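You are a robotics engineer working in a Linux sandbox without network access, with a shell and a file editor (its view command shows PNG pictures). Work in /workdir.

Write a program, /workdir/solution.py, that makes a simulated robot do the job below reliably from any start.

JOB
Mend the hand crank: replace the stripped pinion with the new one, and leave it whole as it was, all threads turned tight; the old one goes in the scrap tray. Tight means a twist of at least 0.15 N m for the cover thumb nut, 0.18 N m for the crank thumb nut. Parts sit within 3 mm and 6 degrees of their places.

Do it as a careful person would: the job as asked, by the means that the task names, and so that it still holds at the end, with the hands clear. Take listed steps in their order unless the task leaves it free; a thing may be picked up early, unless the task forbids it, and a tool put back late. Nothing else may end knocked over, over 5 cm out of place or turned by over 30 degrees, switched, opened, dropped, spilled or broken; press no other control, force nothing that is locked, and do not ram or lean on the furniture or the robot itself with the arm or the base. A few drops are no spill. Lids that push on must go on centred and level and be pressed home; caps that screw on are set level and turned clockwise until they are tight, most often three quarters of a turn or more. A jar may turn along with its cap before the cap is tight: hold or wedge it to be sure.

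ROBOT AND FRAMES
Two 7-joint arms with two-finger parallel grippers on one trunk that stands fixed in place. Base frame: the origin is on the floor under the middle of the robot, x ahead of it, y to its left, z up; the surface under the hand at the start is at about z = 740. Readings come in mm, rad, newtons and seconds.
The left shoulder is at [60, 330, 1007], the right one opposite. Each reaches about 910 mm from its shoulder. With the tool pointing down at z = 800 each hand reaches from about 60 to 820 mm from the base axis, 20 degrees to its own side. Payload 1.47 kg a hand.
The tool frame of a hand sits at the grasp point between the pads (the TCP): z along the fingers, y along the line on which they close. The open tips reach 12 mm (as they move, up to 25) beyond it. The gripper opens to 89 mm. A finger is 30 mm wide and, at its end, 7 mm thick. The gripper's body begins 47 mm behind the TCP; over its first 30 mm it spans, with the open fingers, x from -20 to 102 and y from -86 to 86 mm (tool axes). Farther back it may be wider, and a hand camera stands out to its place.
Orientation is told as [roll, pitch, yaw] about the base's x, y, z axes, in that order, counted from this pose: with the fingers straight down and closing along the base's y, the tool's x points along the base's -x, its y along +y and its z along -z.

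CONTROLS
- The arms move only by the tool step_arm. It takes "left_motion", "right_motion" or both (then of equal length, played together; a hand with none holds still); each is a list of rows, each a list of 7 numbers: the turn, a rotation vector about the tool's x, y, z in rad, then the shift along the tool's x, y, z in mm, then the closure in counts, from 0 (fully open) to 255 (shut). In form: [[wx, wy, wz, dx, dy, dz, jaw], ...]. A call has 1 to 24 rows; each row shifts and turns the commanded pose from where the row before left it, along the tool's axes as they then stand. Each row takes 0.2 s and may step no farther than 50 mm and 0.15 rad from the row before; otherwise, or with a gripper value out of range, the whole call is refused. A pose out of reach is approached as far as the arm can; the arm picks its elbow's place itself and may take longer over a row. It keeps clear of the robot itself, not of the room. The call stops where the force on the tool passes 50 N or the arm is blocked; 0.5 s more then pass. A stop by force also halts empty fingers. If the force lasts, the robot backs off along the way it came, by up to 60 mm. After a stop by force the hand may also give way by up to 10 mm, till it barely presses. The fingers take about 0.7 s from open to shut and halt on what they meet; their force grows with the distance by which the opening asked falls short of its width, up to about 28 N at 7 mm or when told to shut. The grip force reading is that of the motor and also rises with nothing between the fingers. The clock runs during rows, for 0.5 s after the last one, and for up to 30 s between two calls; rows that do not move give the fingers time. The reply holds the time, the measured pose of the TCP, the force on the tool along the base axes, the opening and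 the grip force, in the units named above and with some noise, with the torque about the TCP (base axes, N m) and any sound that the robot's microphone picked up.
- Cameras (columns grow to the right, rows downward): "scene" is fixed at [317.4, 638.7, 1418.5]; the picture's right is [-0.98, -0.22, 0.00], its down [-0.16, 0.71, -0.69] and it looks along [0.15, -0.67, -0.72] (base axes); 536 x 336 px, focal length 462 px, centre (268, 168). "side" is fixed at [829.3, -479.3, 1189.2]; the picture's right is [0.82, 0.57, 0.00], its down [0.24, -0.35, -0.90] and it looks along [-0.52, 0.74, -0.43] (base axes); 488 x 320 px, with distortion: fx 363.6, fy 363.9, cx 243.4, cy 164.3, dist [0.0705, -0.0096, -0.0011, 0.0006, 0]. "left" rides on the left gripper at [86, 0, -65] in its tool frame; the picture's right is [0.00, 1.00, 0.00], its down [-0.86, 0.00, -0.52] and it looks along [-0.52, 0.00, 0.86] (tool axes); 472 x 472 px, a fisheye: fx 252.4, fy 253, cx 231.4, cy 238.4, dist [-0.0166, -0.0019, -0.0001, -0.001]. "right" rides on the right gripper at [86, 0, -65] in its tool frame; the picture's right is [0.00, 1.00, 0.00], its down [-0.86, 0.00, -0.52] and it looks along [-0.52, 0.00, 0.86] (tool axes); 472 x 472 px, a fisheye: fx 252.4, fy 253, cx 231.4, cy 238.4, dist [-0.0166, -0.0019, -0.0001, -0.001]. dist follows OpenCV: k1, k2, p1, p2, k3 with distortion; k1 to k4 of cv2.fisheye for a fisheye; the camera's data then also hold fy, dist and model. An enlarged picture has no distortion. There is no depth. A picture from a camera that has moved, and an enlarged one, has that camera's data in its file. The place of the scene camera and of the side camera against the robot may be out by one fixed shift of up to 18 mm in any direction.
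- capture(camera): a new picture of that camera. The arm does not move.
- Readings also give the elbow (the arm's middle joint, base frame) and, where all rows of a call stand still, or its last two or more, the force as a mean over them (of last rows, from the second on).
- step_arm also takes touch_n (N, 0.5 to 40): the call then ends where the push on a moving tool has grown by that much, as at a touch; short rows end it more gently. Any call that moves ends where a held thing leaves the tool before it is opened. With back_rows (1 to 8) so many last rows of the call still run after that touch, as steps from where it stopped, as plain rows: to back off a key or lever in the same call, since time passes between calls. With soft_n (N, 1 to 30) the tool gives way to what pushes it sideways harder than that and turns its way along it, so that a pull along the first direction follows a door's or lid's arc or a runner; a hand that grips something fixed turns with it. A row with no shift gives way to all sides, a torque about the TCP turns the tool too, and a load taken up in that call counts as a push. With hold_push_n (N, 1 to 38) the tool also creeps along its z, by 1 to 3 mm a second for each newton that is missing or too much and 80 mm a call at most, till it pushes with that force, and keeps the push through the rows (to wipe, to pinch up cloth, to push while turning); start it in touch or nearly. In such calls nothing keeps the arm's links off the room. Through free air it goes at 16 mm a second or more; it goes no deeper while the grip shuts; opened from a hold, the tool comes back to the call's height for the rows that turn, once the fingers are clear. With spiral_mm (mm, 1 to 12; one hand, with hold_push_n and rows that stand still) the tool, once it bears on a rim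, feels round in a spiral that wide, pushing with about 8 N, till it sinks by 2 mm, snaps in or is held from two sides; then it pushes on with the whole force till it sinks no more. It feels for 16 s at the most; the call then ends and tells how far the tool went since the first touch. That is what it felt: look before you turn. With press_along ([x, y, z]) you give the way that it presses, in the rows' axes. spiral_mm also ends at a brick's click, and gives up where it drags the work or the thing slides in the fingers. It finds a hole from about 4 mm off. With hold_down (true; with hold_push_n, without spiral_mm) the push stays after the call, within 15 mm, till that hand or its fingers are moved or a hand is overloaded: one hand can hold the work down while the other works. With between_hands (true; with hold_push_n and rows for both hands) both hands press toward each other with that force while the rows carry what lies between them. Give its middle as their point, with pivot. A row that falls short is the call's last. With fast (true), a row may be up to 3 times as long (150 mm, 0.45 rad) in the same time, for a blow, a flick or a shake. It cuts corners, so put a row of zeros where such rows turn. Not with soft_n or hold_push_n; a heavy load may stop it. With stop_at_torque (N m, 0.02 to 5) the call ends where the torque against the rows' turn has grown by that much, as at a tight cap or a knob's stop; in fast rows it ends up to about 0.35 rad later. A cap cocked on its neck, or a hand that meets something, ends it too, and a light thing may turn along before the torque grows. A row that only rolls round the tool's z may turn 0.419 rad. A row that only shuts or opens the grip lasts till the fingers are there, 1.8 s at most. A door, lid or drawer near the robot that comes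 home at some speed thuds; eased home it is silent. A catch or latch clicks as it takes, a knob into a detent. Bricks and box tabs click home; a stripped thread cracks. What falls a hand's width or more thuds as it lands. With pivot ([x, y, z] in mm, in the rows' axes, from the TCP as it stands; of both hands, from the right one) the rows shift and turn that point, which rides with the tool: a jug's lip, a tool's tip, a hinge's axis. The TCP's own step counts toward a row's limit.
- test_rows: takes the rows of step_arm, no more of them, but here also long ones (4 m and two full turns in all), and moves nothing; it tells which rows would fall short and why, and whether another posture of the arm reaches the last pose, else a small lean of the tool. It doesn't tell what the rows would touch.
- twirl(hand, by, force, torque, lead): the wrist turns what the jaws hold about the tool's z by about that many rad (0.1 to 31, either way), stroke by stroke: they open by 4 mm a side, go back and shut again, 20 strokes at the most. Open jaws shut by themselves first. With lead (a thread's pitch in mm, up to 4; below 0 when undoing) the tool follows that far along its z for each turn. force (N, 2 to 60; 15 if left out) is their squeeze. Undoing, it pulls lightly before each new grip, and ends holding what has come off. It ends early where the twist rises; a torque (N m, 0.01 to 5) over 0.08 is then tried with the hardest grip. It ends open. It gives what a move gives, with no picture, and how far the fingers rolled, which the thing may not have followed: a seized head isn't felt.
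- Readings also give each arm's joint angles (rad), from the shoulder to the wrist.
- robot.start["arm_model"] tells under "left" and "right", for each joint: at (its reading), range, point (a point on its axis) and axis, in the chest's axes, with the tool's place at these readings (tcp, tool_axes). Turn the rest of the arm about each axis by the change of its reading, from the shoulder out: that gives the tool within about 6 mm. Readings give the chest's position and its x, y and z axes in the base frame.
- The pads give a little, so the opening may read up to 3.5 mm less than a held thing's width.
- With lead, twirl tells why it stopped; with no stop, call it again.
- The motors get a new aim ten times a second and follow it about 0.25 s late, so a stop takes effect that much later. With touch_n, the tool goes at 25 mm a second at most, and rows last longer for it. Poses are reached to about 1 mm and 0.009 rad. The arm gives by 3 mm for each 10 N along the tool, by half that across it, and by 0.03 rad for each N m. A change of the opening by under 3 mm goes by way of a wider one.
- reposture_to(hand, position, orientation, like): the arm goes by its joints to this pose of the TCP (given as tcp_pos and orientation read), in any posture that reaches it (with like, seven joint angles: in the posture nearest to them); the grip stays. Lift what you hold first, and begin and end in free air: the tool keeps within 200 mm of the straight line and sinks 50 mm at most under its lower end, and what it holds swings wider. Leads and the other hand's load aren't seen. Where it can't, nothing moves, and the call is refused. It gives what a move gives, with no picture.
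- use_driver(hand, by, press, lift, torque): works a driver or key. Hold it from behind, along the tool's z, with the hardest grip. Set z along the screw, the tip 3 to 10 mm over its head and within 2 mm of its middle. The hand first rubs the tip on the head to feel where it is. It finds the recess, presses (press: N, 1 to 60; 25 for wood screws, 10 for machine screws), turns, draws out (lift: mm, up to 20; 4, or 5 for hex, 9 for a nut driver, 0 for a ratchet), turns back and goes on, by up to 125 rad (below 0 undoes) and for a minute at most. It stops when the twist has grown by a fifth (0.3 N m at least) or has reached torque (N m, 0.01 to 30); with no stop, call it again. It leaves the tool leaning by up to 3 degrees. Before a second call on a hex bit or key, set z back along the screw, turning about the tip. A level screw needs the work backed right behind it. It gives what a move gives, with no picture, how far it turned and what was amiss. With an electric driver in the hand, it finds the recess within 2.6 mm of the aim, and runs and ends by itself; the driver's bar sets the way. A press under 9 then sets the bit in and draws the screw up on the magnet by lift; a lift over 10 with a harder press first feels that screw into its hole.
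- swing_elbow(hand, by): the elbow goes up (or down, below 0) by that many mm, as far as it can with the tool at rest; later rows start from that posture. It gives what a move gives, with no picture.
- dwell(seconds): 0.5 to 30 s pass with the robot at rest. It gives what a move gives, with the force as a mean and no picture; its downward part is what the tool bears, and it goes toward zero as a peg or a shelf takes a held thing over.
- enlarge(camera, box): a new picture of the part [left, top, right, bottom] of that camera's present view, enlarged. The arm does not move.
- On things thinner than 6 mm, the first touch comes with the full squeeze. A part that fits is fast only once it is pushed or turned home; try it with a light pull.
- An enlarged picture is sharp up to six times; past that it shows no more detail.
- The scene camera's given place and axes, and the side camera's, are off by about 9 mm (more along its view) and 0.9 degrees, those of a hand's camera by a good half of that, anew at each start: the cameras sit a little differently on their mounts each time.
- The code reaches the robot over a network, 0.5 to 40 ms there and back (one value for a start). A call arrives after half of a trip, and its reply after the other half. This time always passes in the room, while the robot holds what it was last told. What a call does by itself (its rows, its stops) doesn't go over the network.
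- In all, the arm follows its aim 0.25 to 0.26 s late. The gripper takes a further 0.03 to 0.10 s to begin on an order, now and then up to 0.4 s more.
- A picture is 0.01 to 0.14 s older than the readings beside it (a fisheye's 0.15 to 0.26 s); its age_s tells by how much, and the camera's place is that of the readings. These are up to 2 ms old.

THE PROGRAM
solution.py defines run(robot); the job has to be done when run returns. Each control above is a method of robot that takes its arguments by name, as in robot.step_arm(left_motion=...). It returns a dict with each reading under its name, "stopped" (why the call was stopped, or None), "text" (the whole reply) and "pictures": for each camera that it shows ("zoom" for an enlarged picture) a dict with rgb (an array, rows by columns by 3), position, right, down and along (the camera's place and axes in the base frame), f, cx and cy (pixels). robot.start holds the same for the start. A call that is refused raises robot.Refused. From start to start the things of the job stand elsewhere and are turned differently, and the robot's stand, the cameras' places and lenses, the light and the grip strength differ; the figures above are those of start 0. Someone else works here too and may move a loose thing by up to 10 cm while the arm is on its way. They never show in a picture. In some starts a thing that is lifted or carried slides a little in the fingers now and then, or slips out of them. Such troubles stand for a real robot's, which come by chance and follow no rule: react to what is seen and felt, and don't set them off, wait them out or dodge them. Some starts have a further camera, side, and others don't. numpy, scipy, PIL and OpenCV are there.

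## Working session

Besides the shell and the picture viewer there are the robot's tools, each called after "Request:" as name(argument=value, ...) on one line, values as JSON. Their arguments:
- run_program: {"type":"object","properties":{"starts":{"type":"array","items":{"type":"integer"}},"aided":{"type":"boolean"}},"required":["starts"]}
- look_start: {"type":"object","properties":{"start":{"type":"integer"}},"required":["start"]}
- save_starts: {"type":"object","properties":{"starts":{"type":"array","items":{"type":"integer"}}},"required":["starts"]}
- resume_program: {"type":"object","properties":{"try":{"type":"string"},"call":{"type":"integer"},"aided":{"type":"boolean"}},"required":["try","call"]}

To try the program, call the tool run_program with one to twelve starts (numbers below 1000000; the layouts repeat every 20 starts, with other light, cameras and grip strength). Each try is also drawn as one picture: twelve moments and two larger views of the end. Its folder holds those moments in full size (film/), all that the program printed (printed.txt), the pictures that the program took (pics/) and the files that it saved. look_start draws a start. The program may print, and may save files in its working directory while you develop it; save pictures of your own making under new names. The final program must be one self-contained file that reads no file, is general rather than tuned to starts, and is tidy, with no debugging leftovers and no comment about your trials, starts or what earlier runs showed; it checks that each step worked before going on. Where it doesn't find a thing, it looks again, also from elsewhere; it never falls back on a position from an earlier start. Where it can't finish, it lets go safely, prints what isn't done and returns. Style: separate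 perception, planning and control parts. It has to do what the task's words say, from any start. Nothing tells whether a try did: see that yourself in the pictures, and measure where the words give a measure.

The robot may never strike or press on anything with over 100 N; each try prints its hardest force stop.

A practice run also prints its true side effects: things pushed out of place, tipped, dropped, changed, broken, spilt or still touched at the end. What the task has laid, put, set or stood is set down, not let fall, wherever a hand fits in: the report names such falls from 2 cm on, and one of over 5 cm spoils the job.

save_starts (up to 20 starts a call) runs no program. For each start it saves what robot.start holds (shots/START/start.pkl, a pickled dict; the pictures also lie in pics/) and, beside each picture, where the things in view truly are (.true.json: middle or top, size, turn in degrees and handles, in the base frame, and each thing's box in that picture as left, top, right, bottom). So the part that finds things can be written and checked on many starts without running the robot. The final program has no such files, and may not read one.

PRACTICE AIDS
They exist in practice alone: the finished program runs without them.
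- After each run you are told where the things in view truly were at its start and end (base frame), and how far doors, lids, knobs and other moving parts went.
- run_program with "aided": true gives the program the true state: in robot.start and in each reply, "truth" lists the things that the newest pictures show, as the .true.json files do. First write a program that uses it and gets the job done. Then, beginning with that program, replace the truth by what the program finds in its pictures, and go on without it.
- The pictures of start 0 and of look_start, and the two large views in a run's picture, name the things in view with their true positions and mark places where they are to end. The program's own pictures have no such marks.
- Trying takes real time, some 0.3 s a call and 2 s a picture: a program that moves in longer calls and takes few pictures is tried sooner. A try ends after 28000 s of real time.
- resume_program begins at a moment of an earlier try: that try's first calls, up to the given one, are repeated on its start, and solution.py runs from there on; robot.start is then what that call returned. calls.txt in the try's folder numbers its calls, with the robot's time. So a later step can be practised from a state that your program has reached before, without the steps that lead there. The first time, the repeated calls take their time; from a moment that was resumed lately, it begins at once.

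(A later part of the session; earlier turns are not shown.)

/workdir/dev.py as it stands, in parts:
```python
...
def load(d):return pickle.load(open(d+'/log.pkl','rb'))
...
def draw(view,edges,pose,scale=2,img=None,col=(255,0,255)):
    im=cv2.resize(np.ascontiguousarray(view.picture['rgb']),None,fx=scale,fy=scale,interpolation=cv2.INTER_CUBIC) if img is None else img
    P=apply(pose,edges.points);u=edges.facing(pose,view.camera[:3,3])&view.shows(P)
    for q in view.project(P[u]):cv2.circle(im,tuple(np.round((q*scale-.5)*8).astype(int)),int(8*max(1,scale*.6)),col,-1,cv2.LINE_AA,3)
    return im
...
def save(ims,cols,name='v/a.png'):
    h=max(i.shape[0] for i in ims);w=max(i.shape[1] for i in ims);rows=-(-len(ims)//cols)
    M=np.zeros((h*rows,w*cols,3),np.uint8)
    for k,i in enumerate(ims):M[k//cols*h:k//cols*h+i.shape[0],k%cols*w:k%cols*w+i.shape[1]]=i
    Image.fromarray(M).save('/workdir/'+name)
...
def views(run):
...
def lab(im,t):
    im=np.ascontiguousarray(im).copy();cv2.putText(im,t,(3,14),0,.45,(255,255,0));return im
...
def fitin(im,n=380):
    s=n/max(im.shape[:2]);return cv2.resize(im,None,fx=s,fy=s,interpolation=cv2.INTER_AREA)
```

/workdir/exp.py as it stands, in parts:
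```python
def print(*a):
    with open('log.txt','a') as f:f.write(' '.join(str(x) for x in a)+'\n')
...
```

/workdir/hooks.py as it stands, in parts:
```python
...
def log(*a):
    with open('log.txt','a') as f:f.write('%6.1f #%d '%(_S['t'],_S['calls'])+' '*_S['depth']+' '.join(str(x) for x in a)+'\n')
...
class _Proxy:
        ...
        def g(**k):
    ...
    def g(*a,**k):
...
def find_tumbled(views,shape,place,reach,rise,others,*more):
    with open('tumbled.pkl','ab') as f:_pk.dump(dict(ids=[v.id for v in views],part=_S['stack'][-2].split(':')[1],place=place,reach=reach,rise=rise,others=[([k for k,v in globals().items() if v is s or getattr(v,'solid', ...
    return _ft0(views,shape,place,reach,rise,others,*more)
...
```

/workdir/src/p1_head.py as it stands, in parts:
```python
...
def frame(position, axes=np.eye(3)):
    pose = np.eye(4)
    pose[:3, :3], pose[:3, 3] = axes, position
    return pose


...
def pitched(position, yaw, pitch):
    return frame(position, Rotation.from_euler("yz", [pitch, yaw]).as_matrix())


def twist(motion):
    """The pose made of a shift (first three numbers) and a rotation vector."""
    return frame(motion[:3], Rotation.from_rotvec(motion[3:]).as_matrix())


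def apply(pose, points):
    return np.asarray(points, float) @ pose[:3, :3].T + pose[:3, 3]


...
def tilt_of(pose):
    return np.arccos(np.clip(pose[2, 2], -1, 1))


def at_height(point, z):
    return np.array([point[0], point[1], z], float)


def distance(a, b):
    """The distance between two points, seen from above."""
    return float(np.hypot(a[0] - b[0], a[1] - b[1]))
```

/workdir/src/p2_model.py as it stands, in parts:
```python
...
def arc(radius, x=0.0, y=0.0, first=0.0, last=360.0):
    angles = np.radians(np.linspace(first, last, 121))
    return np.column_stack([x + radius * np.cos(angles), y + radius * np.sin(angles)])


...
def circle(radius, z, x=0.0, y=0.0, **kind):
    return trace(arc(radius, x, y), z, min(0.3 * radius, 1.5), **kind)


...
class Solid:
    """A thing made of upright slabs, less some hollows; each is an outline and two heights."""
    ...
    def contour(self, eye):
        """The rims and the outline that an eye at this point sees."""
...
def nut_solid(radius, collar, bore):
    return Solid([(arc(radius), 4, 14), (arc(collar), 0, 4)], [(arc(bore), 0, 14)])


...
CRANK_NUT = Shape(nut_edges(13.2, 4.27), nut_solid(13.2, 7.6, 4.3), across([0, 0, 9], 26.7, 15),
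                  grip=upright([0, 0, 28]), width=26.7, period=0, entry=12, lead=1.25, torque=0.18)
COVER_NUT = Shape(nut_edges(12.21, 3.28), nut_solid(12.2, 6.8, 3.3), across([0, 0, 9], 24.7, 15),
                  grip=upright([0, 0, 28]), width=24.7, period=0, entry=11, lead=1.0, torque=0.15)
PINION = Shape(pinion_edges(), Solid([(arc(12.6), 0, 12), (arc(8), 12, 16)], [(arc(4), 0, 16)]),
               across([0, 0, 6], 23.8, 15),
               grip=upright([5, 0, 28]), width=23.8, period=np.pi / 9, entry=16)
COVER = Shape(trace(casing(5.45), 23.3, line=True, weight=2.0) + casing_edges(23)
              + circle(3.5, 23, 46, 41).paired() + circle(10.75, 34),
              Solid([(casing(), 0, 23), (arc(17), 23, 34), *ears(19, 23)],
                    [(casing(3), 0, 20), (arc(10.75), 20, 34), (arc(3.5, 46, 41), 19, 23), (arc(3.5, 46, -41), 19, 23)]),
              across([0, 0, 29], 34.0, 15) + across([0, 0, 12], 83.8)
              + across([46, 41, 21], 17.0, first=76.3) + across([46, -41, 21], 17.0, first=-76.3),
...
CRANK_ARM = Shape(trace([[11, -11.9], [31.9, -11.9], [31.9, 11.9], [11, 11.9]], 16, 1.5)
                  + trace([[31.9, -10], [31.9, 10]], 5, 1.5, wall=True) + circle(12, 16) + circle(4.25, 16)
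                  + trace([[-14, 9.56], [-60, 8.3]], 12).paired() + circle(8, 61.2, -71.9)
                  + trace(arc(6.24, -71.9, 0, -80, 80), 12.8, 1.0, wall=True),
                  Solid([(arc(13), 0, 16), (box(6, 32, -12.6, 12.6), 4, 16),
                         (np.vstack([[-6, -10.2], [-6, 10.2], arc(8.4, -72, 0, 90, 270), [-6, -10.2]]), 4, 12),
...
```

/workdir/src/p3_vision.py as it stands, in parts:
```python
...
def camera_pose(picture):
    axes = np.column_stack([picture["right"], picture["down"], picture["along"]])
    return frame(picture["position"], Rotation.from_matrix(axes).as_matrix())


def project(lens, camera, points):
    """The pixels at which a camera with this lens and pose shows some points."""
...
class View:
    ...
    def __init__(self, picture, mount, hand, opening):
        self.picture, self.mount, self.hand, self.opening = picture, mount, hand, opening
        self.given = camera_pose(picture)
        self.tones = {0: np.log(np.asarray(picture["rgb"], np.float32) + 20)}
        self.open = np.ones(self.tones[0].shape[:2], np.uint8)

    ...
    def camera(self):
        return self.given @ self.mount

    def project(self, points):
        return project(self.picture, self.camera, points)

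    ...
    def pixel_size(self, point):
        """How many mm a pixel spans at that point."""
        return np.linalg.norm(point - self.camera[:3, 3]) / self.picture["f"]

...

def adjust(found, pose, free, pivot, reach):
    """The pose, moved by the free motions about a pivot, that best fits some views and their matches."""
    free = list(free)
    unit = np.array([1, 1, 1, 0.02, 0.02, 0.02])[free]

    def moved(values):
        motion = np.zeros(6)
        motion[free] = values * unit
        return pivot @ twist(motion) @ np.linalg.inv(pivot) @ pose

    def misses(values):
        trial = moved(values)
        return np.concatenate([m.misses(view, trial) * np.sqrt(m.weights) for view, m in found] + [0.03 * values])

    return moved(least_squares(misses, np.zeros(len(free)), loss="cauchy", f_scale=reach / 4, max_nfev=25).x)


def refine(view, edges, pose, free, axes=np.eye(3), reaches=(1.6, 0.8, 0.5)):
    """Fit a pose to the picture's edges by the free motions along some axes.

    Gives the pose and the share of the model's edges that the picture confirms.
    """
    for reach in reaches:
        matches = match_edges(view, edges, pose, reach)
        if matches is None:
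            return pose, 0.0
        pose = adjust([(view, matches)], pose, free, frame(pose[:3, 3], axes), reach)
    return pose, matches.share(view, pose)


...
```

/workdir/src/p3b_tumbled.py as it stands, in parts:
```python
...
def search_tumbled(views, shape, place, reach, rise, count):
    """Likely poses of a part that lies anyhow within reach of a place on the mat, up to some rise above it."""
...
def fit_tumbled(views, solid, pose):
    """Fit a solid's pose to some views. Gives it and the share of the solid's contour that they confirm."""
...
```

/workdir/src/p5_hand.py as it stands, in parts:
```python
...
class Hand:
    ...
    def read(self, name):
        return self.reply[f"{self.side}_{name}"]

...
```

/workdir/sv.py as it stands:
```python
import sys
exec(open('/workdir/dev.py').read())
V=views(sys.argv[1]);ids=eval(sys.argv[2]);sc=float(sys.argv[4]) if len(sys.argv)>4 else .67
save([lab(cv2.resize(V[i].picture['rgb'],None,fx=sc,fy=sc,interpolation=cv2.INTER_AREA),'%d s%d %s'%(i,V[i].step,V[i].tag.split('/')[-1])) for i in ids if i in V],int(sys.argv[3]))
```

```bash
cd /workdir; cat > rg.sh <<'EOF'
#!/bin/bash
# rg.sh run firstcall lastcall [width]
awk -v a=$2 -v b=$3 '{n=substr($2,2)+0; if(n>=a&&n<=b)print}' runs/$1/log.txt | sed 's/  */ /g; s/the force on the tool changed by as much.*/touch/; s/stopped in //; s/(left hand)//; s/\[ /[/g' | cut -c1-${4:-170}
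EOF
chmod +x rg.sh; ./rg.sh 025_start32 684 690; ./rg.sh 025_start32 712 732;  python3 sv.py 025_start32 "[108,109,110,111,112,113,114,115,116,117,118,119]" 6 0.5
```

```text
 900.8 #685 < fit_gripped v109 CRANK_NUT (523.3 136.2 752.1 | 0.0 0.0 127.1) = [(523.3 136.4 751.9 | -0.0 -0.4 127.1) 1.00]
 900.8 #685 < reach_for = (523.3 136.4 751.9 | -0.0 -0.4 127.1)
 901.8 #686 . r1 [524.2, 136.7, 780.7] [0. -0. -0.92] F [-0.5, -0.3, -0.4] T -0.02 w 26.5 j [1. 0.5 -0.7 2.3] 
 901.8 #686 > lift crank thumb nut (523.3 136.4 751.9 | -0.0 -0.4 127.1) 8 12
 903.0 #687 . r3 touch=12 [523.5, 136.8, 788.5] [0. -0. -0.92] F [0.3, -0.6, 0.0] T -0.01 w 26.5 j [1.1 0.5 -0.7 2.3] 
 903.0 #687 < lift = True
 903.0 #687 > slide_on 2.22 3.50
 903.8 #688 . r1 [523.2, 136.1, 823.9] [0. -0. -0.92] F [-0.7, -0.3, -1.1] T -0.03 w 26.5 j [1.1 0.4 -0.7 2.3] 
 905.5 #689 . r6 [628.9, 105.3, 889.7] [0. -0.01 -0.92] F [-0.2, 0.0, 0.0] T 0.01 w 0.0 j [0.9 0.6 -0.7 2.3] 
 905.5 #689 !! slide_on Lost a part slipped out of the fingers in screw_on/bring/slide_on
 905.5 #689 > recover crank thumb nut
 905.5 #689 > stand_back 
 906.5 #690 . r1 [628.5, 105.0, 889.1] [0. -0.01 -0.92] F [-0.1, 0.7, -0.2] T 0.02 w 10.0 j [0.9 0.6 -0.7 2.3] 
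 934.1 #712 < find_tumbled [v112 v113 v114 v115] CRANK_NUT [572.5 205.01 752.1 ] 18.53 3.00 [[( = [(572.7 206.0 765.3 | -177.0 0.7 114.2) 0.74]
 934.1 #712 > rescue crank thumb nut []
 942.3 #713 . r1 [571.6, 200.7, 900.6] [-0. -0. 1.7] F [-0.6, -0.3, -0.8] T 0.01 w 38.1 j [0.4 0.3 -0.2 -1.2] 
 945.2 #714 . r12 [568.2, 201.3, 827.5] [0. -0.56 0.69] F [0.8, -0.2, 0.2] T -0.02 w 38.1 j [0.6 0.3 -0.3 -1.3] 
 945.9 #715 . r1 [568.3, 201.3, 821.1] [0. -0.56 0.69] F [0.4, -0.1, 0.5] T -0.01 w 38.1 j [0.6 0.3 -0.3 -1.3] 
 946.6 #716 . r1 touch=4.0 [568.2, 201.5, 822.0] [0. -0.56 0.68] F [-0.2, -0.4, 0.5] T 0.05 w 38.1 j [0.6 0.3 -0.3 -1.3] 
 948.5 #717 . r5 touch=4.0 [566.8, 201.9, 789.4] [0. -0.56 0.68] F [-0.6, 0.1, -0.4] T -0.02 w 38.1 j [0.6 0.4 -0.3 -1.2] 
 950.2 #718 . r6 touch=3.0 [566.4, 201.5, 781.1] [0. -0.56 0.68] F [0.4, -0.7, -0.1] T -0.03 w 38.1 j [0.6 0.4 -0.3 -1.2] 
 951.3 #719 . r1 [566.4, 201.5, 781.3] [0. -0.56 0.68] F [-0.4, -0.9, 1.4] T 0.02 w 26.7 j [0.6 0.4 -0.3 -1.2] 
 951.3 #719 > lift crank thumb nut (572.4 206.4 765.3 | -177.0 0.7 114.2) 15 12
 953.0 #720 . r6 touch=12 [565.9, 201.4, 797.1] [0. -0.56 0.68] F [-0.1, -0.8, -0.8] T -0.02 w 26.7 j [0.6 0.4 -0.3 -1.2] 
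 953.0 #720 < lift = True
 953.0 #720 > park 
 953.0 #720 < parking CRANK_NUT (1.9 -0.0 -17.7 | -145.8 8.5 -102.3) 26.70 (566.6 201.5 796. = [[508. 216. 752.1] -1.67]
 953.0 #720 > set_down [508. 216. 752.1] -1.67
 953.9 #721 . r1 [566.0, 202.1, 810.2] [0. -0.56 0.68] F [-0.1, -0.7, -0.6] T 0.03 w 26.7 j [0.6 0.3 -0.3 -1.3] 
 957.6 #722 . r16 [509.8, 237.4, 806.6] [0.01 0.96 1.48] F [0.3, 0.4, -1.2] T -0.01 w 26.7 j [-0.2 0.5 0.1 -2.5] 
 958.6 #723 < check_hold = False
 960.2 #724 . r4 touch=4.0 [509.5, 238.2, 780.6] [0.01 0.96 1.48] F [0.4, 0.3, -0.8] T -0.01 w 26.7 j [-0.2 0.5 0.1 -2.6] 
 961.6 #725 . r16 touch=3.0 [509.7, 238.3, 778.9] [0.01 0.96 1.48] F [-1.1, -0.1, 0.5] T 0.03 w 26.7 j [-0.2 0.5 0.1 -2.6] STOP row 5 : touch
 962.5 #726 . r1 [509.7, 238.3, 778.9] [0.01 0.96 1.48] F [0.3, -0.3, -1.0] T 0.02 w 35.6 j [-0.2 0.5 0.1 -2.6] 
 963.5 #728 < fit_gripped v116 CRANK_NUT (508.1 222.8 752.1 | 0.0 0.0 174.1) = [(508.8 236.0 751.8 | 0.2 0.0 174.1) 1.00]
 966.1 #729 . r4 touch=10 [509.2, 238.3, 803.2] [0.01 0.96 1.48] F [0.1, -0.4, -0.6] T -0.03 w 35.6 j [-0.2 0.5 0.1 -2.5] 
 966.1 #729 < set_down = True
 966.1 #729 > screw_on crank thumb nut
 966.1 #729 < free_turn crank thumb nut = [-2.98 2.22]
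 966.1 #729 > bring crank thumb nut 2.22 3.50
 966.1 #729 > measure_crank 2.22
 967.0 #730 . r1 [510.3, 239.5, 807.8] [0. 0.96 1.48] F [0.5, 0.4, -0.1] T 0.02 w 35.6 j [-0.2 0.5 0.1 -2.5] 
 973.3 #731 . r24 [612.0, 98.2, 881.0] [-0. 0.3 -2.14] F [0.5, 0.0, -0.6] T 0.03 w 35.6 j [1.4 1. -1.3 1. ] 
 976.0 #732 . r11 [657.9, 34.1, 893.7] [0. 0. -0.92] F [-0.8, 0.1, 0.6] T 0.01 w 35.6 j [1. 1.1 -1.3 2.3] 
```

View /workdir/v/a.png

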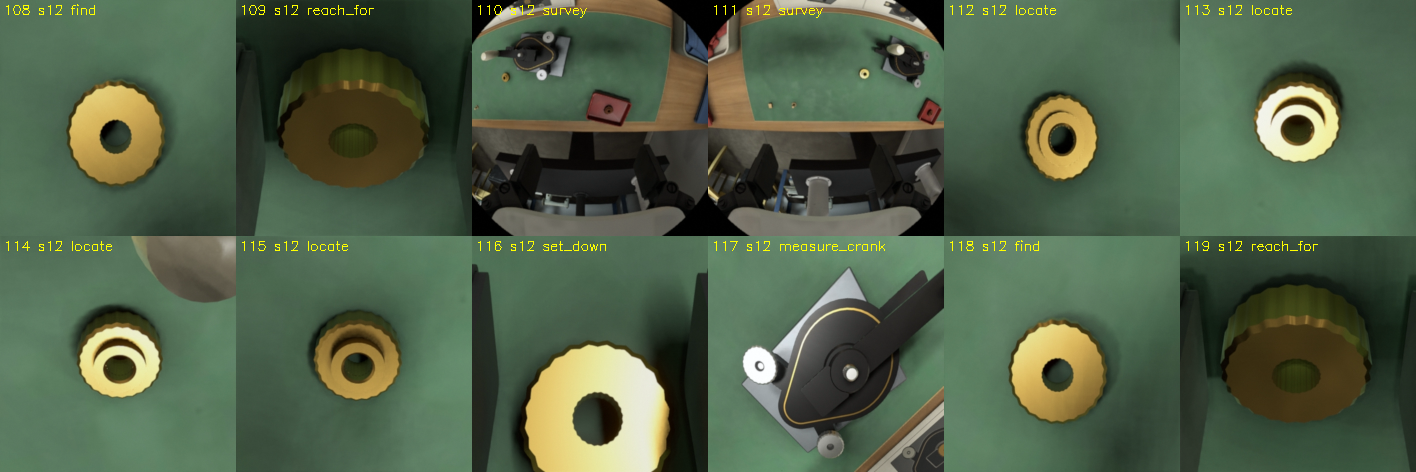

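```bash
cd /workdir; ./rg.sh 025_start31 222 228;./rg.sh 025_start31 364 374; python3 sv.py 025_start31 "[37,38,39,40,41,42,55,56,57,58,59,60]" 6 0.55
```

```text
 300.4 #222 . r1 [640.7, 261.9, 833.5] [0. 0. 0.43] F [-1.1, 2.5, 0.9] T -0.03 w 24.5 j [-0.2 0.6 0.3 -2.4] 
 300.4 #222 < grip_nut cover thumb nut (641.3 262.0 805.0 | 0.0 0.0 142.3) = (641.3 261.7 804.9 | 0.0 0.0 -155.6)
 303.6 #223 . r13 fast=True [640.7, 262.2, 834.8] [0. 0. -0.66] F [-0.3, 3.7, -1.0] T 0.02 w 24.5 j [0.6 0.6 -0.6 2.4] 
 303.6 #223 > lift cover thumb nut (641.3 261.7 805.7 | 0.0 0.0 142.3) 8 4
 305.9 #224 . r9 touch=4 [641.0, 260.8, 841.5] [0. -0. -0.66] F [1.0, 0.3, -0.1] T 0.0 w 24.5 j [0.6 0.6 -0.6 2.4] 
 305.9 #224 < lift = True
 305.9 #224 > park 
 305.9 #224 < parking COVER_NUT (-0.8 0.2 -29.1 | 0.3 0.1 -0.1) 24.50 (641.1 261.2 841.7 | 0 = [[554. 200.06 751.9 ] 2.48]
 305.9 #224 > set_down [554. 200.06 751.9 ] 2.48
 306.7 #225 . r1 [640.8, 260.9, 853.8] [0. -0. -0.66] F [0.1, 0.0, 0.1] T 0.01 w 24.5 j [0.6 0.6 -0.6 2.4] 
 308.6 #226 . r5 [554.4, 200.8, 814.3] [-0. 0. -0.66] F [0.7, -0.8, 0.1] T 0.03 w 0.1 j [0.8 0.4 -0.6 2.5] STOP row 5 : the held thing left the tool; the commanded pose i
 308.6 #226 !! set_down Lost a part slipped out of the fingers in take_off/park/set_down
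 308.6 #226 > recover cover thumb nut
 308.6 #226 > stand_back 
 309.6 #227 . r1 [554.5, 200.8, 814.4] [-0. 0. -0.66] F [-0.1, -0.2, 0.0] T 0.0 w 10.0 j [0.8 0.4 -0.6 2.5] 
 311.7 #228 . r6 touch=10 [554.8, 201.1, 855.3] [0. 0. -0.66] F [0.4, 0.2, 0.0] T 0.03 w 10.0 j [0.9 0.3 -0.6 2.6] 
 536.8 #364 . r1 [589.3, 470.4, 926.8] [0. 0. 2.8] F [-1.1, -0.9, -0.1] T 0.02 w 36.0 j [-0.6 0.3 0.4 -0.5] 
 540.4 #365 . r15 [592.8, 225.1, 843.5] [0.08 0.48 1.24] F [0.3, 0.5, 0.4] T 0.02 w 36.0 j [-0.6 0.7 0.8 -1.8] 
 541.2 #366 . r1 [593.7, 224.0, 824.8] [0.08 0.48 1.24] F [0.5, -0.1, 0.4] T -0.03 w 36.0 j [-0.6 0.7 0.7 -1.8] 
 542.0 #367 . r1 touch=4.0 [592.4, 224.6, 825.8] [0.08 0.48 1.24] F [0.2, 0.3, -0.3] T -0.01 w 36.0 j [-0.6 0.7 0.8 -1.8] 
 543.8 #368 . r4 touch=4.0 [589.7, 225.7, 793.9] [0.08 0.48 1.25] F [-0.6, 0.1, 0.3] T -0.03 w 36.0 j [-0.6 0.8 0.7 -1.8] 
 545.5 #369 . r6 touch=3.0 [589.1, 226.1, 785.9] [0.08 0.48 1.25] F [-0.7, 1.0, 0.1] T 0.04 w 36.0 j [-0.6 0.8 0.7 -1.8] 
 546.4 #370 . r1 [589.1, 226.6, 786.9] [0.09 0.47 1.26] F [1.1, 1.0, 2.3] T -0.01 w 24.2 j [-0.6 0.8 0.7 -1.8] 
 546.4 #370 > lift cover thumb nut (580.8 209.0 764.6 | 68.3 53.7 140.7) 14 12
 548.0 #371 . r5 touch=12 [589.0, 225.3, 799.2] [0.09 0.48 1.26] F [0.2, 0.4, -0.3] T -0.04 w 23.5 j [-0.6 0.7 0.7 -1.8] 
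 548.0 #371 < lift = True
 548.0 #371 > park 
 548.0 #371 < parking COVER_NUT (7.1 -0.0 -28.8 | 30.8 41.7 -138.4) 23.50 (589.3 225.7 799.7 = [[554. 152.06 751.9 ] -1.89]
 548.0 #371 > set_down [554. 152.06 751.9 ] -1.89
 548.8 #372 . r1 [588.7, 225.5, 811.9] [0.09 0.47 1.26] F [0.1, 0.0, -1.1] T 0.0 w 23.5 j [-0.6 0.7 0.7 -1.8] 
 551.4 #373 . r8 [549.3, 142.0, 810.4] [0. -0.6 1.25] F [0.4, -0.2, -0.5] T 0.0 w 0.0 j [0.2 0.6 0.4 -0.8] STOP row 8 : the held thing left the tool; the commanded pose i
 551.4 #373 !! set_down Lost a part slipped out of the fingers in recover/rescue/park/set_down
 551.4 #373 > stand_back 
 552.4 #374 . r1 [549.1, 141.8, 810.5] [0. -0.6 1.25] F [0.3, -0.5, -0.3] T 0.01 w 10.0 j [0.2 0.6 0.4 -0.8] 
```

View /workdir/v/a.png

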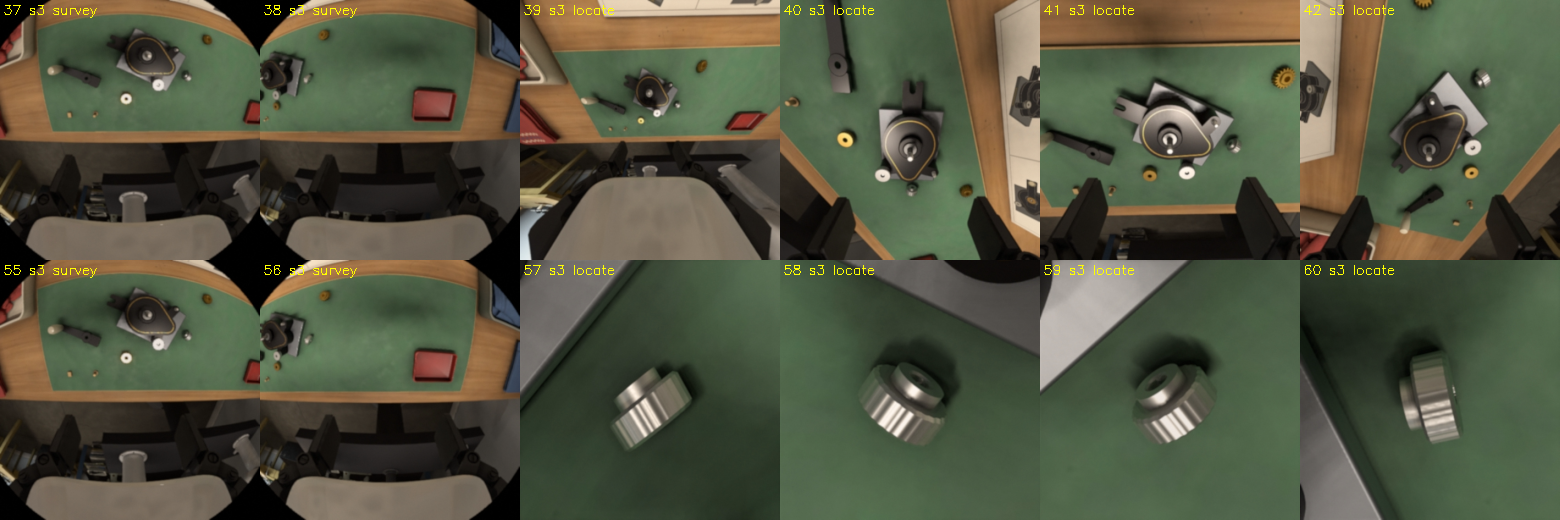

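```bash
cd /workdir; ./rg.sh 025_start32 549 580 150 | grep -v "^.\{10,14\} >"; ./rg.sh 025_start32 41 46; python3 - <<'EOF'
import re,glob
for d in sorted(glob.glob('/workdir/runs/025*')):
    L=open(d+'/log.txt').read().split('> tighten')[1:]
    for s in L:
        s=s.split('< tighten')[0];s=s.split('< grip_nut')[1:]
        print(d[-2:],' | '.join(' '.join(re.findall(r' T (\S+)',x)) for x in s))
EOF
```

```text
 722.2 #549 . r1 [475.3, 54.5, 811.3] [-0. 0. -0.98] F [0.6, -0.1, -0.4] T 0.01 w 24.7 j [1.3 0.4 -0.7 2.5] 
 724.5 #550 . r8 [655.9, 50.9, 857.6] [-0. -0.01 -0.98] F [-0.4, 0.1, 0.3] T -0.01 w 24.7 j [0.8 0.9 -0.6 2.3] 
 725.5 #552 < fit_gripped v89 COVER_NUT (656.2 50.3 830.7 | -0.1 0.1 124.0) = [(656.7 50.5 831.0 | -0.1 0.2 124.0) 0.93]
 725.5 #552 < check_hold = True
 725.5 #553 < refine v90 (627.0 104.0 752.1 | 0.0 0.0 -103.1) [0 1] = [(627.0 104.2 752.1 | 0.0 0.0 -103.1) 0.94]
 725.5 #553 < measure_seat = True
 726.7 #554 . r2 touch=4.0 [655.2, 49.9, 845.2] [-0. -0.01 -0.98] F [0.0, 0.1, -0.2] T -0.01 w 24.7 j [0.8 0.9 -0.6 2.3] 
 727.8 #555 . r3 touch=4.0 [654.8, 51.2, 841.1] [-0. -0.01 -0.98] F [0.9, 0.0, -0.2] T -0.01 w 24.7 j [0.8 0.9 -0.6 2.3] 
 728.8 #556 . r2 touch=4.0 [656.1, 50.1, 838.9] [-0. -0.01 -0.98] F [-0.9, 0.2, -0.9] T 0.0 w 24.7 j [0.8 0.9 -0.6 2.3] 
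 730.9 #557 . r9 touch=6.0 [656.1, 49.9, 836.7] [-0.01 -0. -0.98] F [-0.9, -0.1, -0.4] T -0.01 w 24.7 j [0.8 0.9 -0.6 2.3] STOP row 8 : touch
 731.6 #558 . r1 touch=4.0 [656.1, 49.9, 836.7] [-0.01 -0. -0.98] F [-0.3, -1.0, -0.6] T -0.02 w 24.7 j [0.8 0.9 -0.6 2.3] 
 733.2 #559 . r7 touch=6.0 [656.3, 50.0, 836.9] [-0.01 -0. -0.98] F [-0.6, -0.3, 0.1] T 0.02 w 24.7 j [0.8 0.9 -0.6 2.3] STOP row 5 : touch
 733.2 #559 < press_on = False
 733.9 #560 . r1 touch=15 [657.1, 50.9, 840.2] [-0. -0. -0.98] F [0.2, 0.7, -0.7] T 0.01 w 24.7 j [0.8 0.9 -0.6 2.3] 
 734.7 #561 . r1 [655.9, 50.7, 856.6] [-0.01 0. -0.98] F [0.2, 0.3, -1.2] T 0.0 w 24.7 j [0.8 0.9 -0.6 2.3] 
 735.4 #562 . r1 [654.6, 50.8, 856.6] [-0. -0. -0.98] F [-0.2, 1.1, -0.5] T -0.02 w 24.7 j [0.8 0.9 -0.6 2.3] 
 736.4 #564 < fit_gripped v91 COVER_NUT (655.6 50.2 829.6 | 0.1 -0.1 123.8) = [(655.8 50.4 829.5 | 0.1 -0.0 123.8) 0.92]
 736.4 #564 < check_hold = True
 736.4 #565 < refine v92 (627.0 104.2 752.1 | 0.0 0.0 -103.1) [0 1] = [(627.1 104.5 752.1 | 0.0 0.0 -103.1) 0.94]
 736.4 #565 < measure_seat = True
 737.6 #566 . r2 touch=4.0 [655.9, 49.9, 845.1] [-0.01 -0. -0.98] F [-0.2, 1.2, -0.3] T 0.0 w 24.7 j [0.8 0.9 -0.6 2.3] 
 738.6 #567 . r2 touch=4.0 [656.9, 51.3, 841.3] [-0.01 -0. -0.98] F [-0.8, 0.7, -0.2] T -0.03 w 24.7 j [0.8 0.9 -0.6 2.3] 
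 739.3 #568 . r1 touch=4.0 [656.2, 50.6, 839.8] [-0. -0. -0.98] F [-0.6, 0.2, 0.2] T 0.0 w 24.7 j [0.8 0.9 -0.6 2.3] 
 741.3 #569 . r9 touch=6.0 [656.4, 50.9, 837.1] [-0.01 -0. -0.98] F [-0.8, -0.1, 0.7] T -0.01 w 24.7 j [0.8 0.9 -0.6 2.3] STOP row 8 : touch
 742.1 #570 . r1 touch=4.0 [656.9, 50.4, 837.5] [-0.01 0. -0.98] F [-1.6, -0.3, 1.5] T 0.05 w 24.7 j [0.8 0.9 -0.6 2.3] 
 743.7 #571 . r7 touch=6.0 [656.9, 50.4, 837.6] [0. 0. -0.98] F [-0.3, -1.1, 0.8] T 0.02 w 24.7 j [0.8 0.9 -0.6 2.3] STOP row 5 : touch
 743.7 #571 < press_on = False
 744.4 #572 . r1 touch=15 [657.3, 50.5, 839.9] [0. 0. -0.98] F [-0.9, -0.3, -1.1] T 0.04 w 24.7 j [0.8 0.9 -0.6 2.3] 
 745.3 #573 . r2 touch=4.0 [654.9, 52.3, 839.3] [0. 0. -0.98] F [-0.8, 0.3, -0.4] T -0.01 w 24.7 j [0.8 0.9 -0.6 2.3] 
 747.6 #574 . r9 touch=6.0 [654.7, 50.5, 832.8] [0. -0. -0.98] F [2.8, -2.5, -0.1] T -0.02 w 24.7 j [0.8 0.9 -0.6 2.3] STOP row 9 : touch
 747.6 #574 < press_on = True
 747.6 #574 < slide_on = True
 750.8 #575 . r13 fast=True stop_=0.15 [654.0, 49.2, 831.9] [-0. -0.01 0.1 ] F [0.3, -1.3, -1.5] T 0.0 w 24.7 j [0.2 0.8 0.3 -2.5] 
 751.7 #576 . r1 [654.1, 49.2, 831.9] [-0. -0. 0.1] F [0.6, -0.2, -0.1] T 0.02 w 33.5 j [0.2 0.8 0.3 -2.5] 
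 752.9 #577 . r1 [654.0, 49.2, 831.8] [-0. -0. 0.1] F [0.1, -0.4, -0.4] T 0.0 w 32.5 j [0.2 0.8 0.3 -2.5] 
 756.1 #578 . r13 [654.0, 50.3, 831.6] [0.01 -0. -0.98] F [-0.3, 0.3, 0.4] T -0.02 w 32.5 j [0.8 0.9 -0.6 2.3] 
 757.1 #580 < fit_gripped v93 COVER_NUT (656.0 50.3 805.6 | -0.3 0.1 123.7) = [(655.9 50.2 804.4 | -0.3 -0.4 123.7) 0.92]
 60.2 #41 . r4 touch=10 [626.8, 103.0, 890.1] [0. 0. 0.16] F [-0.3, 0.4, -0.2] T -0.01 w 0.3 j [-0.2 0.7 0.8 -2.3] 
 60.2 #41 ===== 1 taking off the crank thumb nut cpu 13
 60.2 #41 > straighten 
 62.1 #42 . r1 [626.4, 103.5, 901.8] [0. 0. 0.16] F [0.0, 0.1, -0.8] T 0.03 w 0.3 j [-0.2 0.7 0.8 -2.3] 
 67.1 #43 . r22 [509.3, 190.8, 1007.3] [0. 0. 3.14] F [0.1, 0.2, 0.2] T 0.02 w 0.3 j [-0.2 -0. 0.5 0.3] 
 68.0 #44 . swing_elbow by=200 [509.9, 190.3, 1007.7] [0. 0. -3.14] F [0.5, 0.1, 0.3] T -0.02 w 0.3 j [-0.2 -0. 0.5 0.3] left hand out of reach, approached as far as the 
 69.2 #45 . reposture_to [509.9, 190.4, 1006.8] [0. 0. -3.14] F [0.1, 0.4, 0.6] T 0.01 w 0.3 j [-0.2 -0. 0.5 0.3] 
 69.2 #45 > take_off crank thumb nut
 69.2 #45 > unscrew crank thumb nut
 69.2 #45 < free_turn crank thumb nut = [-2.98 2.22]
 69.2 #45 > reach_for crank thumb nut -2.98
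 69.2 #45 > measure_crank -3.02
 74.6 #46 . r22 [681.2, 87.6, 898.8] [0. 0. 0.12] F [0.8, 0.4, 0.1] T 0.04 w 0.3 j [-0. 0.9 0.7 -2.4] 
29 0.14 0.29
29 0.2 0.16 0.12 0.22 0.2
29 0.2 0.11 0.12 0.19 0.28 0.21
30 0.16 0.1 0.22 0.2
30 0.24 0.21
30 0.18 0.15 0.24 0.11 0.28 0.12 0.22 0.33
31 0.1 0.26 0.15 0.12 0.23 0.25
31 0.14 0.25 0.23
31 0.17 0.18 0.14 0.15 0.23 0.23 0.19 0.13 0.28
32 0.17 0.18 0.3
32 0.16 0.15 0.24 0.29
32 0.19 0.17 0.23 0.22 0.21 0.18 0.1 0.23 0.24 0.15 0.15 0.33
```

```bash
cd /workdir; cat > t7.py <<'EOF'
import time,sys,os
exec(open('/workdir/dev.py').read())
SH={'crank thumb nut':CRANK_NUT,'cover thumb nut':COVER_NUT,'crank arm':CRANK_ARM,'gear cover':COVER,'stripped pinion':PINION,'new pinion':PINION}
def loadall(f):
    out=[]
    if os.path.exists(f):
      with open(f,'rb') as h:
        while True:
            try:out.append(pickle.load(h))
            except EOFError:break
    return out
def cases(pat):
    for d in sorted(glob.glob('/workdir/runs/'+pat)):
        r=d.split('/')[-1];T_=loadall(d+'/tumbled.pkl')
        if r.startswith('024'):
            V=views(r);ids=[i for i,v in V.items() if v.tag=='drop']
            for k in range(0,len(ids),4):
                vs=[V[i] for i in ids[k:k+4]];name=vs[0].d['stack'][0][5:];cam=vs[0].camera[:3,3]
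                t=min((t for v in vs for t in v.d['truth'] if t['name']==name),key=lambda t:distance(t['centre'],cam))
                yield dict(run=r,vs=vs,part=name,place=at_height(np.array(t['centre'])+[9,-7,0],vs[0].d['floor']),reach=14+.3*SH[name].solid.extent,rise=3.,others=[],t=t)
        elif T_:
            V=views(r)
            for c in T_:
                vs=[V[i] for i in c['ids']];g=globals()
                c['others']=[(getattr(g[n],'solid',g[n]),p) for n,p in c['others']]
                ts=[t for v in vs[::-1] for t in v.d['truth'] or [] if t['name']==c['part'] and distance(t['centre'],c['place'])<c['reach']+5 and not any(s is SH[c['part']].solid and np.linalg.norm(apply(p,s.middle)-t['centre'])<6 for s,p in c['others'])]
                yield dict(c,run=r,vs=vs,t=ts[0] if ts else None)
def thumb(c,p,k=1,n=220):
    sh=SH[c['part']];v=c['vs'][k];s=3 if v.pixel_size(p[:3,3])>.3 else 1
    im=draw(v,sh.solid.contour(apply(np.linalg.inv(p),v.camera[:3,3])),p,scale=s,col=(255,0,255)) if s==1 else cv2.resize(v.picture['rgb'],None,fx=s,fy=s)
    if s>1:
        e=sh.solid.contour(apply(np.linalg.inv(p),v.camera[:3,3]))
        for q in v.project(apply(p,e.points)):cv2.circle(im,tuple((q*s).astype(int)),1,(255,0,255),-1)
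    m=c['t']['centre'] if c['t'] else apply(p,sh.solid.middle);q=(v.project(np.array(m,float))*s).astype(int);h=int(s*(26 if sh.small else 80)/v.pixel_size(p[:3,3]))
    im=cv2.copyMakeBorder(im,h,h,h,h,0);q=np.clip(q,0,np.array(im.shape[1::-1])-2*h-1)
    return fitin(im[q[1]:q[1]+2*h,q[0]:q[0]+2*h],n)
if __name__=='__main__':
  ims=[];flt=eval('lambda c,i:'+(sys.argv[2] if len(sys.argv)>2 else 'True'))
  for i,c in enumerate(cases(sys.argv[1])):
    if not flt(c,i):continue
    sh=SH[c['part']];t0=time.time();p,m=find_tumbled(c['vs'],sh,c['place'],c['reach'],c['rise'],c['others']);t=c['t']
    e='none' if not t else 'z%.0f tilt %.0f/%.0f err %s'%(t['centre'][2]-c['place'][2],t.get('tilt') or 0,np.degrees(tilt_of(p)),(apply(p,sh.solid.middle)-t['centre']).round(0))
    print(i,c['run'][:3]+c['run'][9:],'v%d'%c['vs'][0].d['id'],c['part'][:9],'R%.0f'%c['reach'],'m=%.2f'%m,e,'%.0fs'%(time.time()-t0),flush=True)
    if t:ims.append(lab(thumb(c,p),str(i)))
  if ims:save(ims,7)
EOF
python3 - <<'EOF'
p='/workdir/src/p2_model.py';s=open(p).read()
s=s.replace("return Solid([(arc(radius), 4, 14), (arc(collar), 0, 4)], [(arc(bore), 0, 14)])","return Solid([(arc(radius), 5, 13), (arc(radius - 0.9), 4, 14), (arc(collar), 0, 4)], [(arc(bore), 0, 14)])")
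open(p,'w').write(s)
EOF
time python3 t7.py '02[45]*' "c['t'] is not None"
```

```text
0 02421 v21 crank thu R18 m=0.78 z7 tilt 180/179 err [ 0. -0. -1.] 7s
1 02426 v21 crank thu R18 m=0.84 z7 tilt 0/3 err [1. 0. 0.] 7s
2 02426 v27 crank arm R33 m=0.43 z13 tilt 87/83 err [2. 1. 7.] 22s
3 02427 v21 crank thu R18 m=0.80 z7 tilt 0/3 err [ 0. -0. -0.] 8s
4 02427 v27 crank arm R33 m=0.69 z30 tilt 4/3 err [ 1.  1. -0.] 20s
5 02427 v41 cover thu R18 m=0.83 z7 tilt 0/2 err [-0.  0. -0.] 7s
6 02427 v55 cover thu R18 m=0.82 z7 tilt 0/1 err [0. 0. 0.] 7s
7 02427 v61 gear cove R33 m=0.68 z17 tilt 0/0 err [-1.  0.  0.] 22s
8 02427 v67 stripped  R18 m=0.77 z12 tilt 90/90 err [ 0. -1.  0.] 7s
9 02427 v73 new pinio R18 m=0.58 z12 tilt 90/110 err [-1. -3. -1.] 7s
10 02529 v79 cover thu R18 m=0.91 z7 tilt 0/0 err [ 0.  0. -0.] 7s
11 02531 v39 cover thu R116 m=0.42 z13 tilt 90/8 err [-18.  79.  41.] 15s
15 02531 v57 cover thu R18 m=0.52 z13 tilt 90/49 err [-2. -5. -2.] 9s
16 02531 v61 cover thu R116 m=0.47 z13 tilt 90/6 err [-17.  79.  41.] 13s
20 02531 v79 cover thu R18 m=0.77 z7 tilt 180/178 err [-0.  0. -0.] 7s
21 02531 v116 gear cove R33 m=0.68 z17 tilt 0/0 err [-0. -0. -0.] 19s
22 02532 v112 crank thu R19 m=0.76 z7 tilt 180/179 err [ 1.  1. -0.] 5s
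real	3m18.965s
user	3m11.369s
sys	0m3.759s
```

View /workdir/v/a.png

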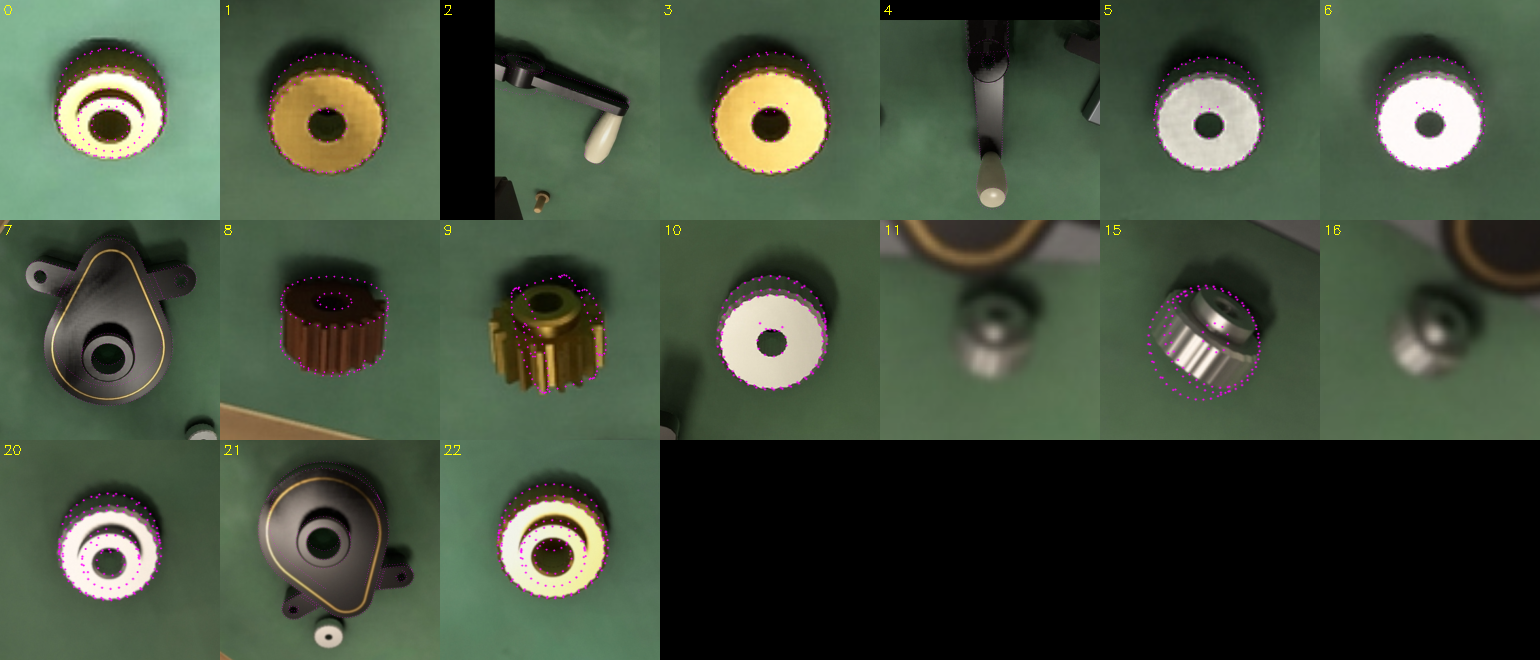

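```bash
cd /workdir; python3 - <<'EOF'
p='/workdir/src/p3_vision.py';s=open(p).read()
a=s.index("def adjust(");b=s.index("def refine(")
s=s[:a]+'''def adjust(found, pose, free, pivot, reach):
    """The pose, moved by the free motions about a pivot, that best fits some views and their matches."""
    steps = np.diag([1, 1, 1, 0.02, 0.02, 0.02])[list(free)]
    weights = np.concatenate([m.weights for _, m in found])

    def moved(motion):
        return pivot @ twist(motion) @ np.linalg.inv(pivot) @ pose

    def misses(motion):
        return np.concatenate([m.misses(view, moved(motion)) for view, m in found])

    start = misses(np.zeros(6))
    slopes = np.array([10 * (misses(0.1 * step) - start) for step in steps])
    values = np.zeros(len(steps))
    for _ in range(12):
        trust = weights / (1 + weights * ((start + values @ slopes) * 4 / reach) ** 2)
        values = np.linalg.solve(slopes * trust @ slopes.T + 1e-3 * np.eye(len(steps)), -slopes * trust @ start)
    return moved(values @ steps)


'''+s[b:]
s=s.replace('''        self.picture, self.mount, self.hand, self.opening = picture, mount, hand, opening
        self.given = camera_pose(picture)''','''        self.picture, self.mount, self.hand, self.opening = picture, mount, hand, opening
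        self.given = camera_pose(picture)''')
open(p,'w').write(s)
EOF
cat > t10.py <<'EOF'
import sys;from t7 import *
import cProfile,pstats
C=list(cases('02[45]*'));ims=[]
for i in (9,15):
    c=C[i];sh=SH[c['part']];t=c['t'];vs=c['vs']
    R=[]
    t0=time.time()
    for yaw in np.radians(np.arange(0,360,10)):
        T_=pitched([0,0,0],yaw,np.pi/2);p=frame(np.array(t['centre'])-apply(T_,sh.solid.middle))@T_
        R.append((*fit_tumbled(vs,sh.solid,p),yaw))
    print((time.time()-t0)/36)
    R.sort(key=lambda r:-r[1])
    for p,s,y in R[:6]:print(i,'%.0f %.2f'%(np.degrees(y),s),'tilt %.0f dir %.0f'%(np.degrees(tilt_of(p)),np.degrees(np.arctan2(p[1,2],p[0,2]))),(apply(p,sh.solid.middle)-t['centre']).round(1))
    ims+=[thumb(c,R[0][0],k,300) for k in range(4)]
    G=search_tumbled(vs,sh,c['place'],c['reach'],c['rise'],200)
    print([(k,round(np.degrees(np.arccos(g[:3,2]@R[0][0][:3,2]))),np.linalg.norm(apply(g,sh.solid.middle)-t['centre']).round()) for k,g in enumerate(G) if g[:3,2]@R[0][0][:3,2]>.93],len(G))
save(ims,4)
EOF
python3 t10.py
```

```text
0.09657114081912571
9 0 0.75 tilt 97 dir 1 [-0.8  0.5 -0.4]
9 350 0.75 tilt 95 dir 1 [-0.8  0.4 -0.6]
9 10 0.73 tilt 95 dir 4 [-0.4  0.2 -0.2]
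9 20 0.69 tilt 95 dir 8 [-0.8  0.2 -0.6]
9 270 0.61 tilt 88 dir -93 [ 1.1 -0.7  1.4]
9 90 0.60 tilt 91 dir 90 [-0.4 -0.3 -1.6]
[(73, 7, np.float64(17.0)), (85, 17, np.float64(18.0)), (86, 11, np.float64(15.0)), (92, 20, np.float64(26.0)), (120, 19, np.float64(22.0))] 135
0.17440034283532035
15 250 0.82 tilt 92 dir -123 [ 0.5 -0.6 -0.1]
15 240 0.82 tilt 91 dir -123 [ 0.4 -0.6 -0.1]
15 230 0.80 tilt 92 dir -123 [ 0.5 -0.6 -0.1]
15 220 0.80 tilt 92 dir -123 [ 0.6 -0.7 -0.2]
15 210 0.80 tilt 91 dir -123 [ 0.7 -0.8 -0.2]
15 260 0.79 tilt 92 dir -122 [ 0.5 -0.6 -0.1]
[(1, 20, np.float64(20.0)), (2, 3, np.float64(19.0)), (6, 17, np.float64(20.0)), (7, 20, np.float64(22.0)), (24, 14, np.float64(18.0))] 135
```

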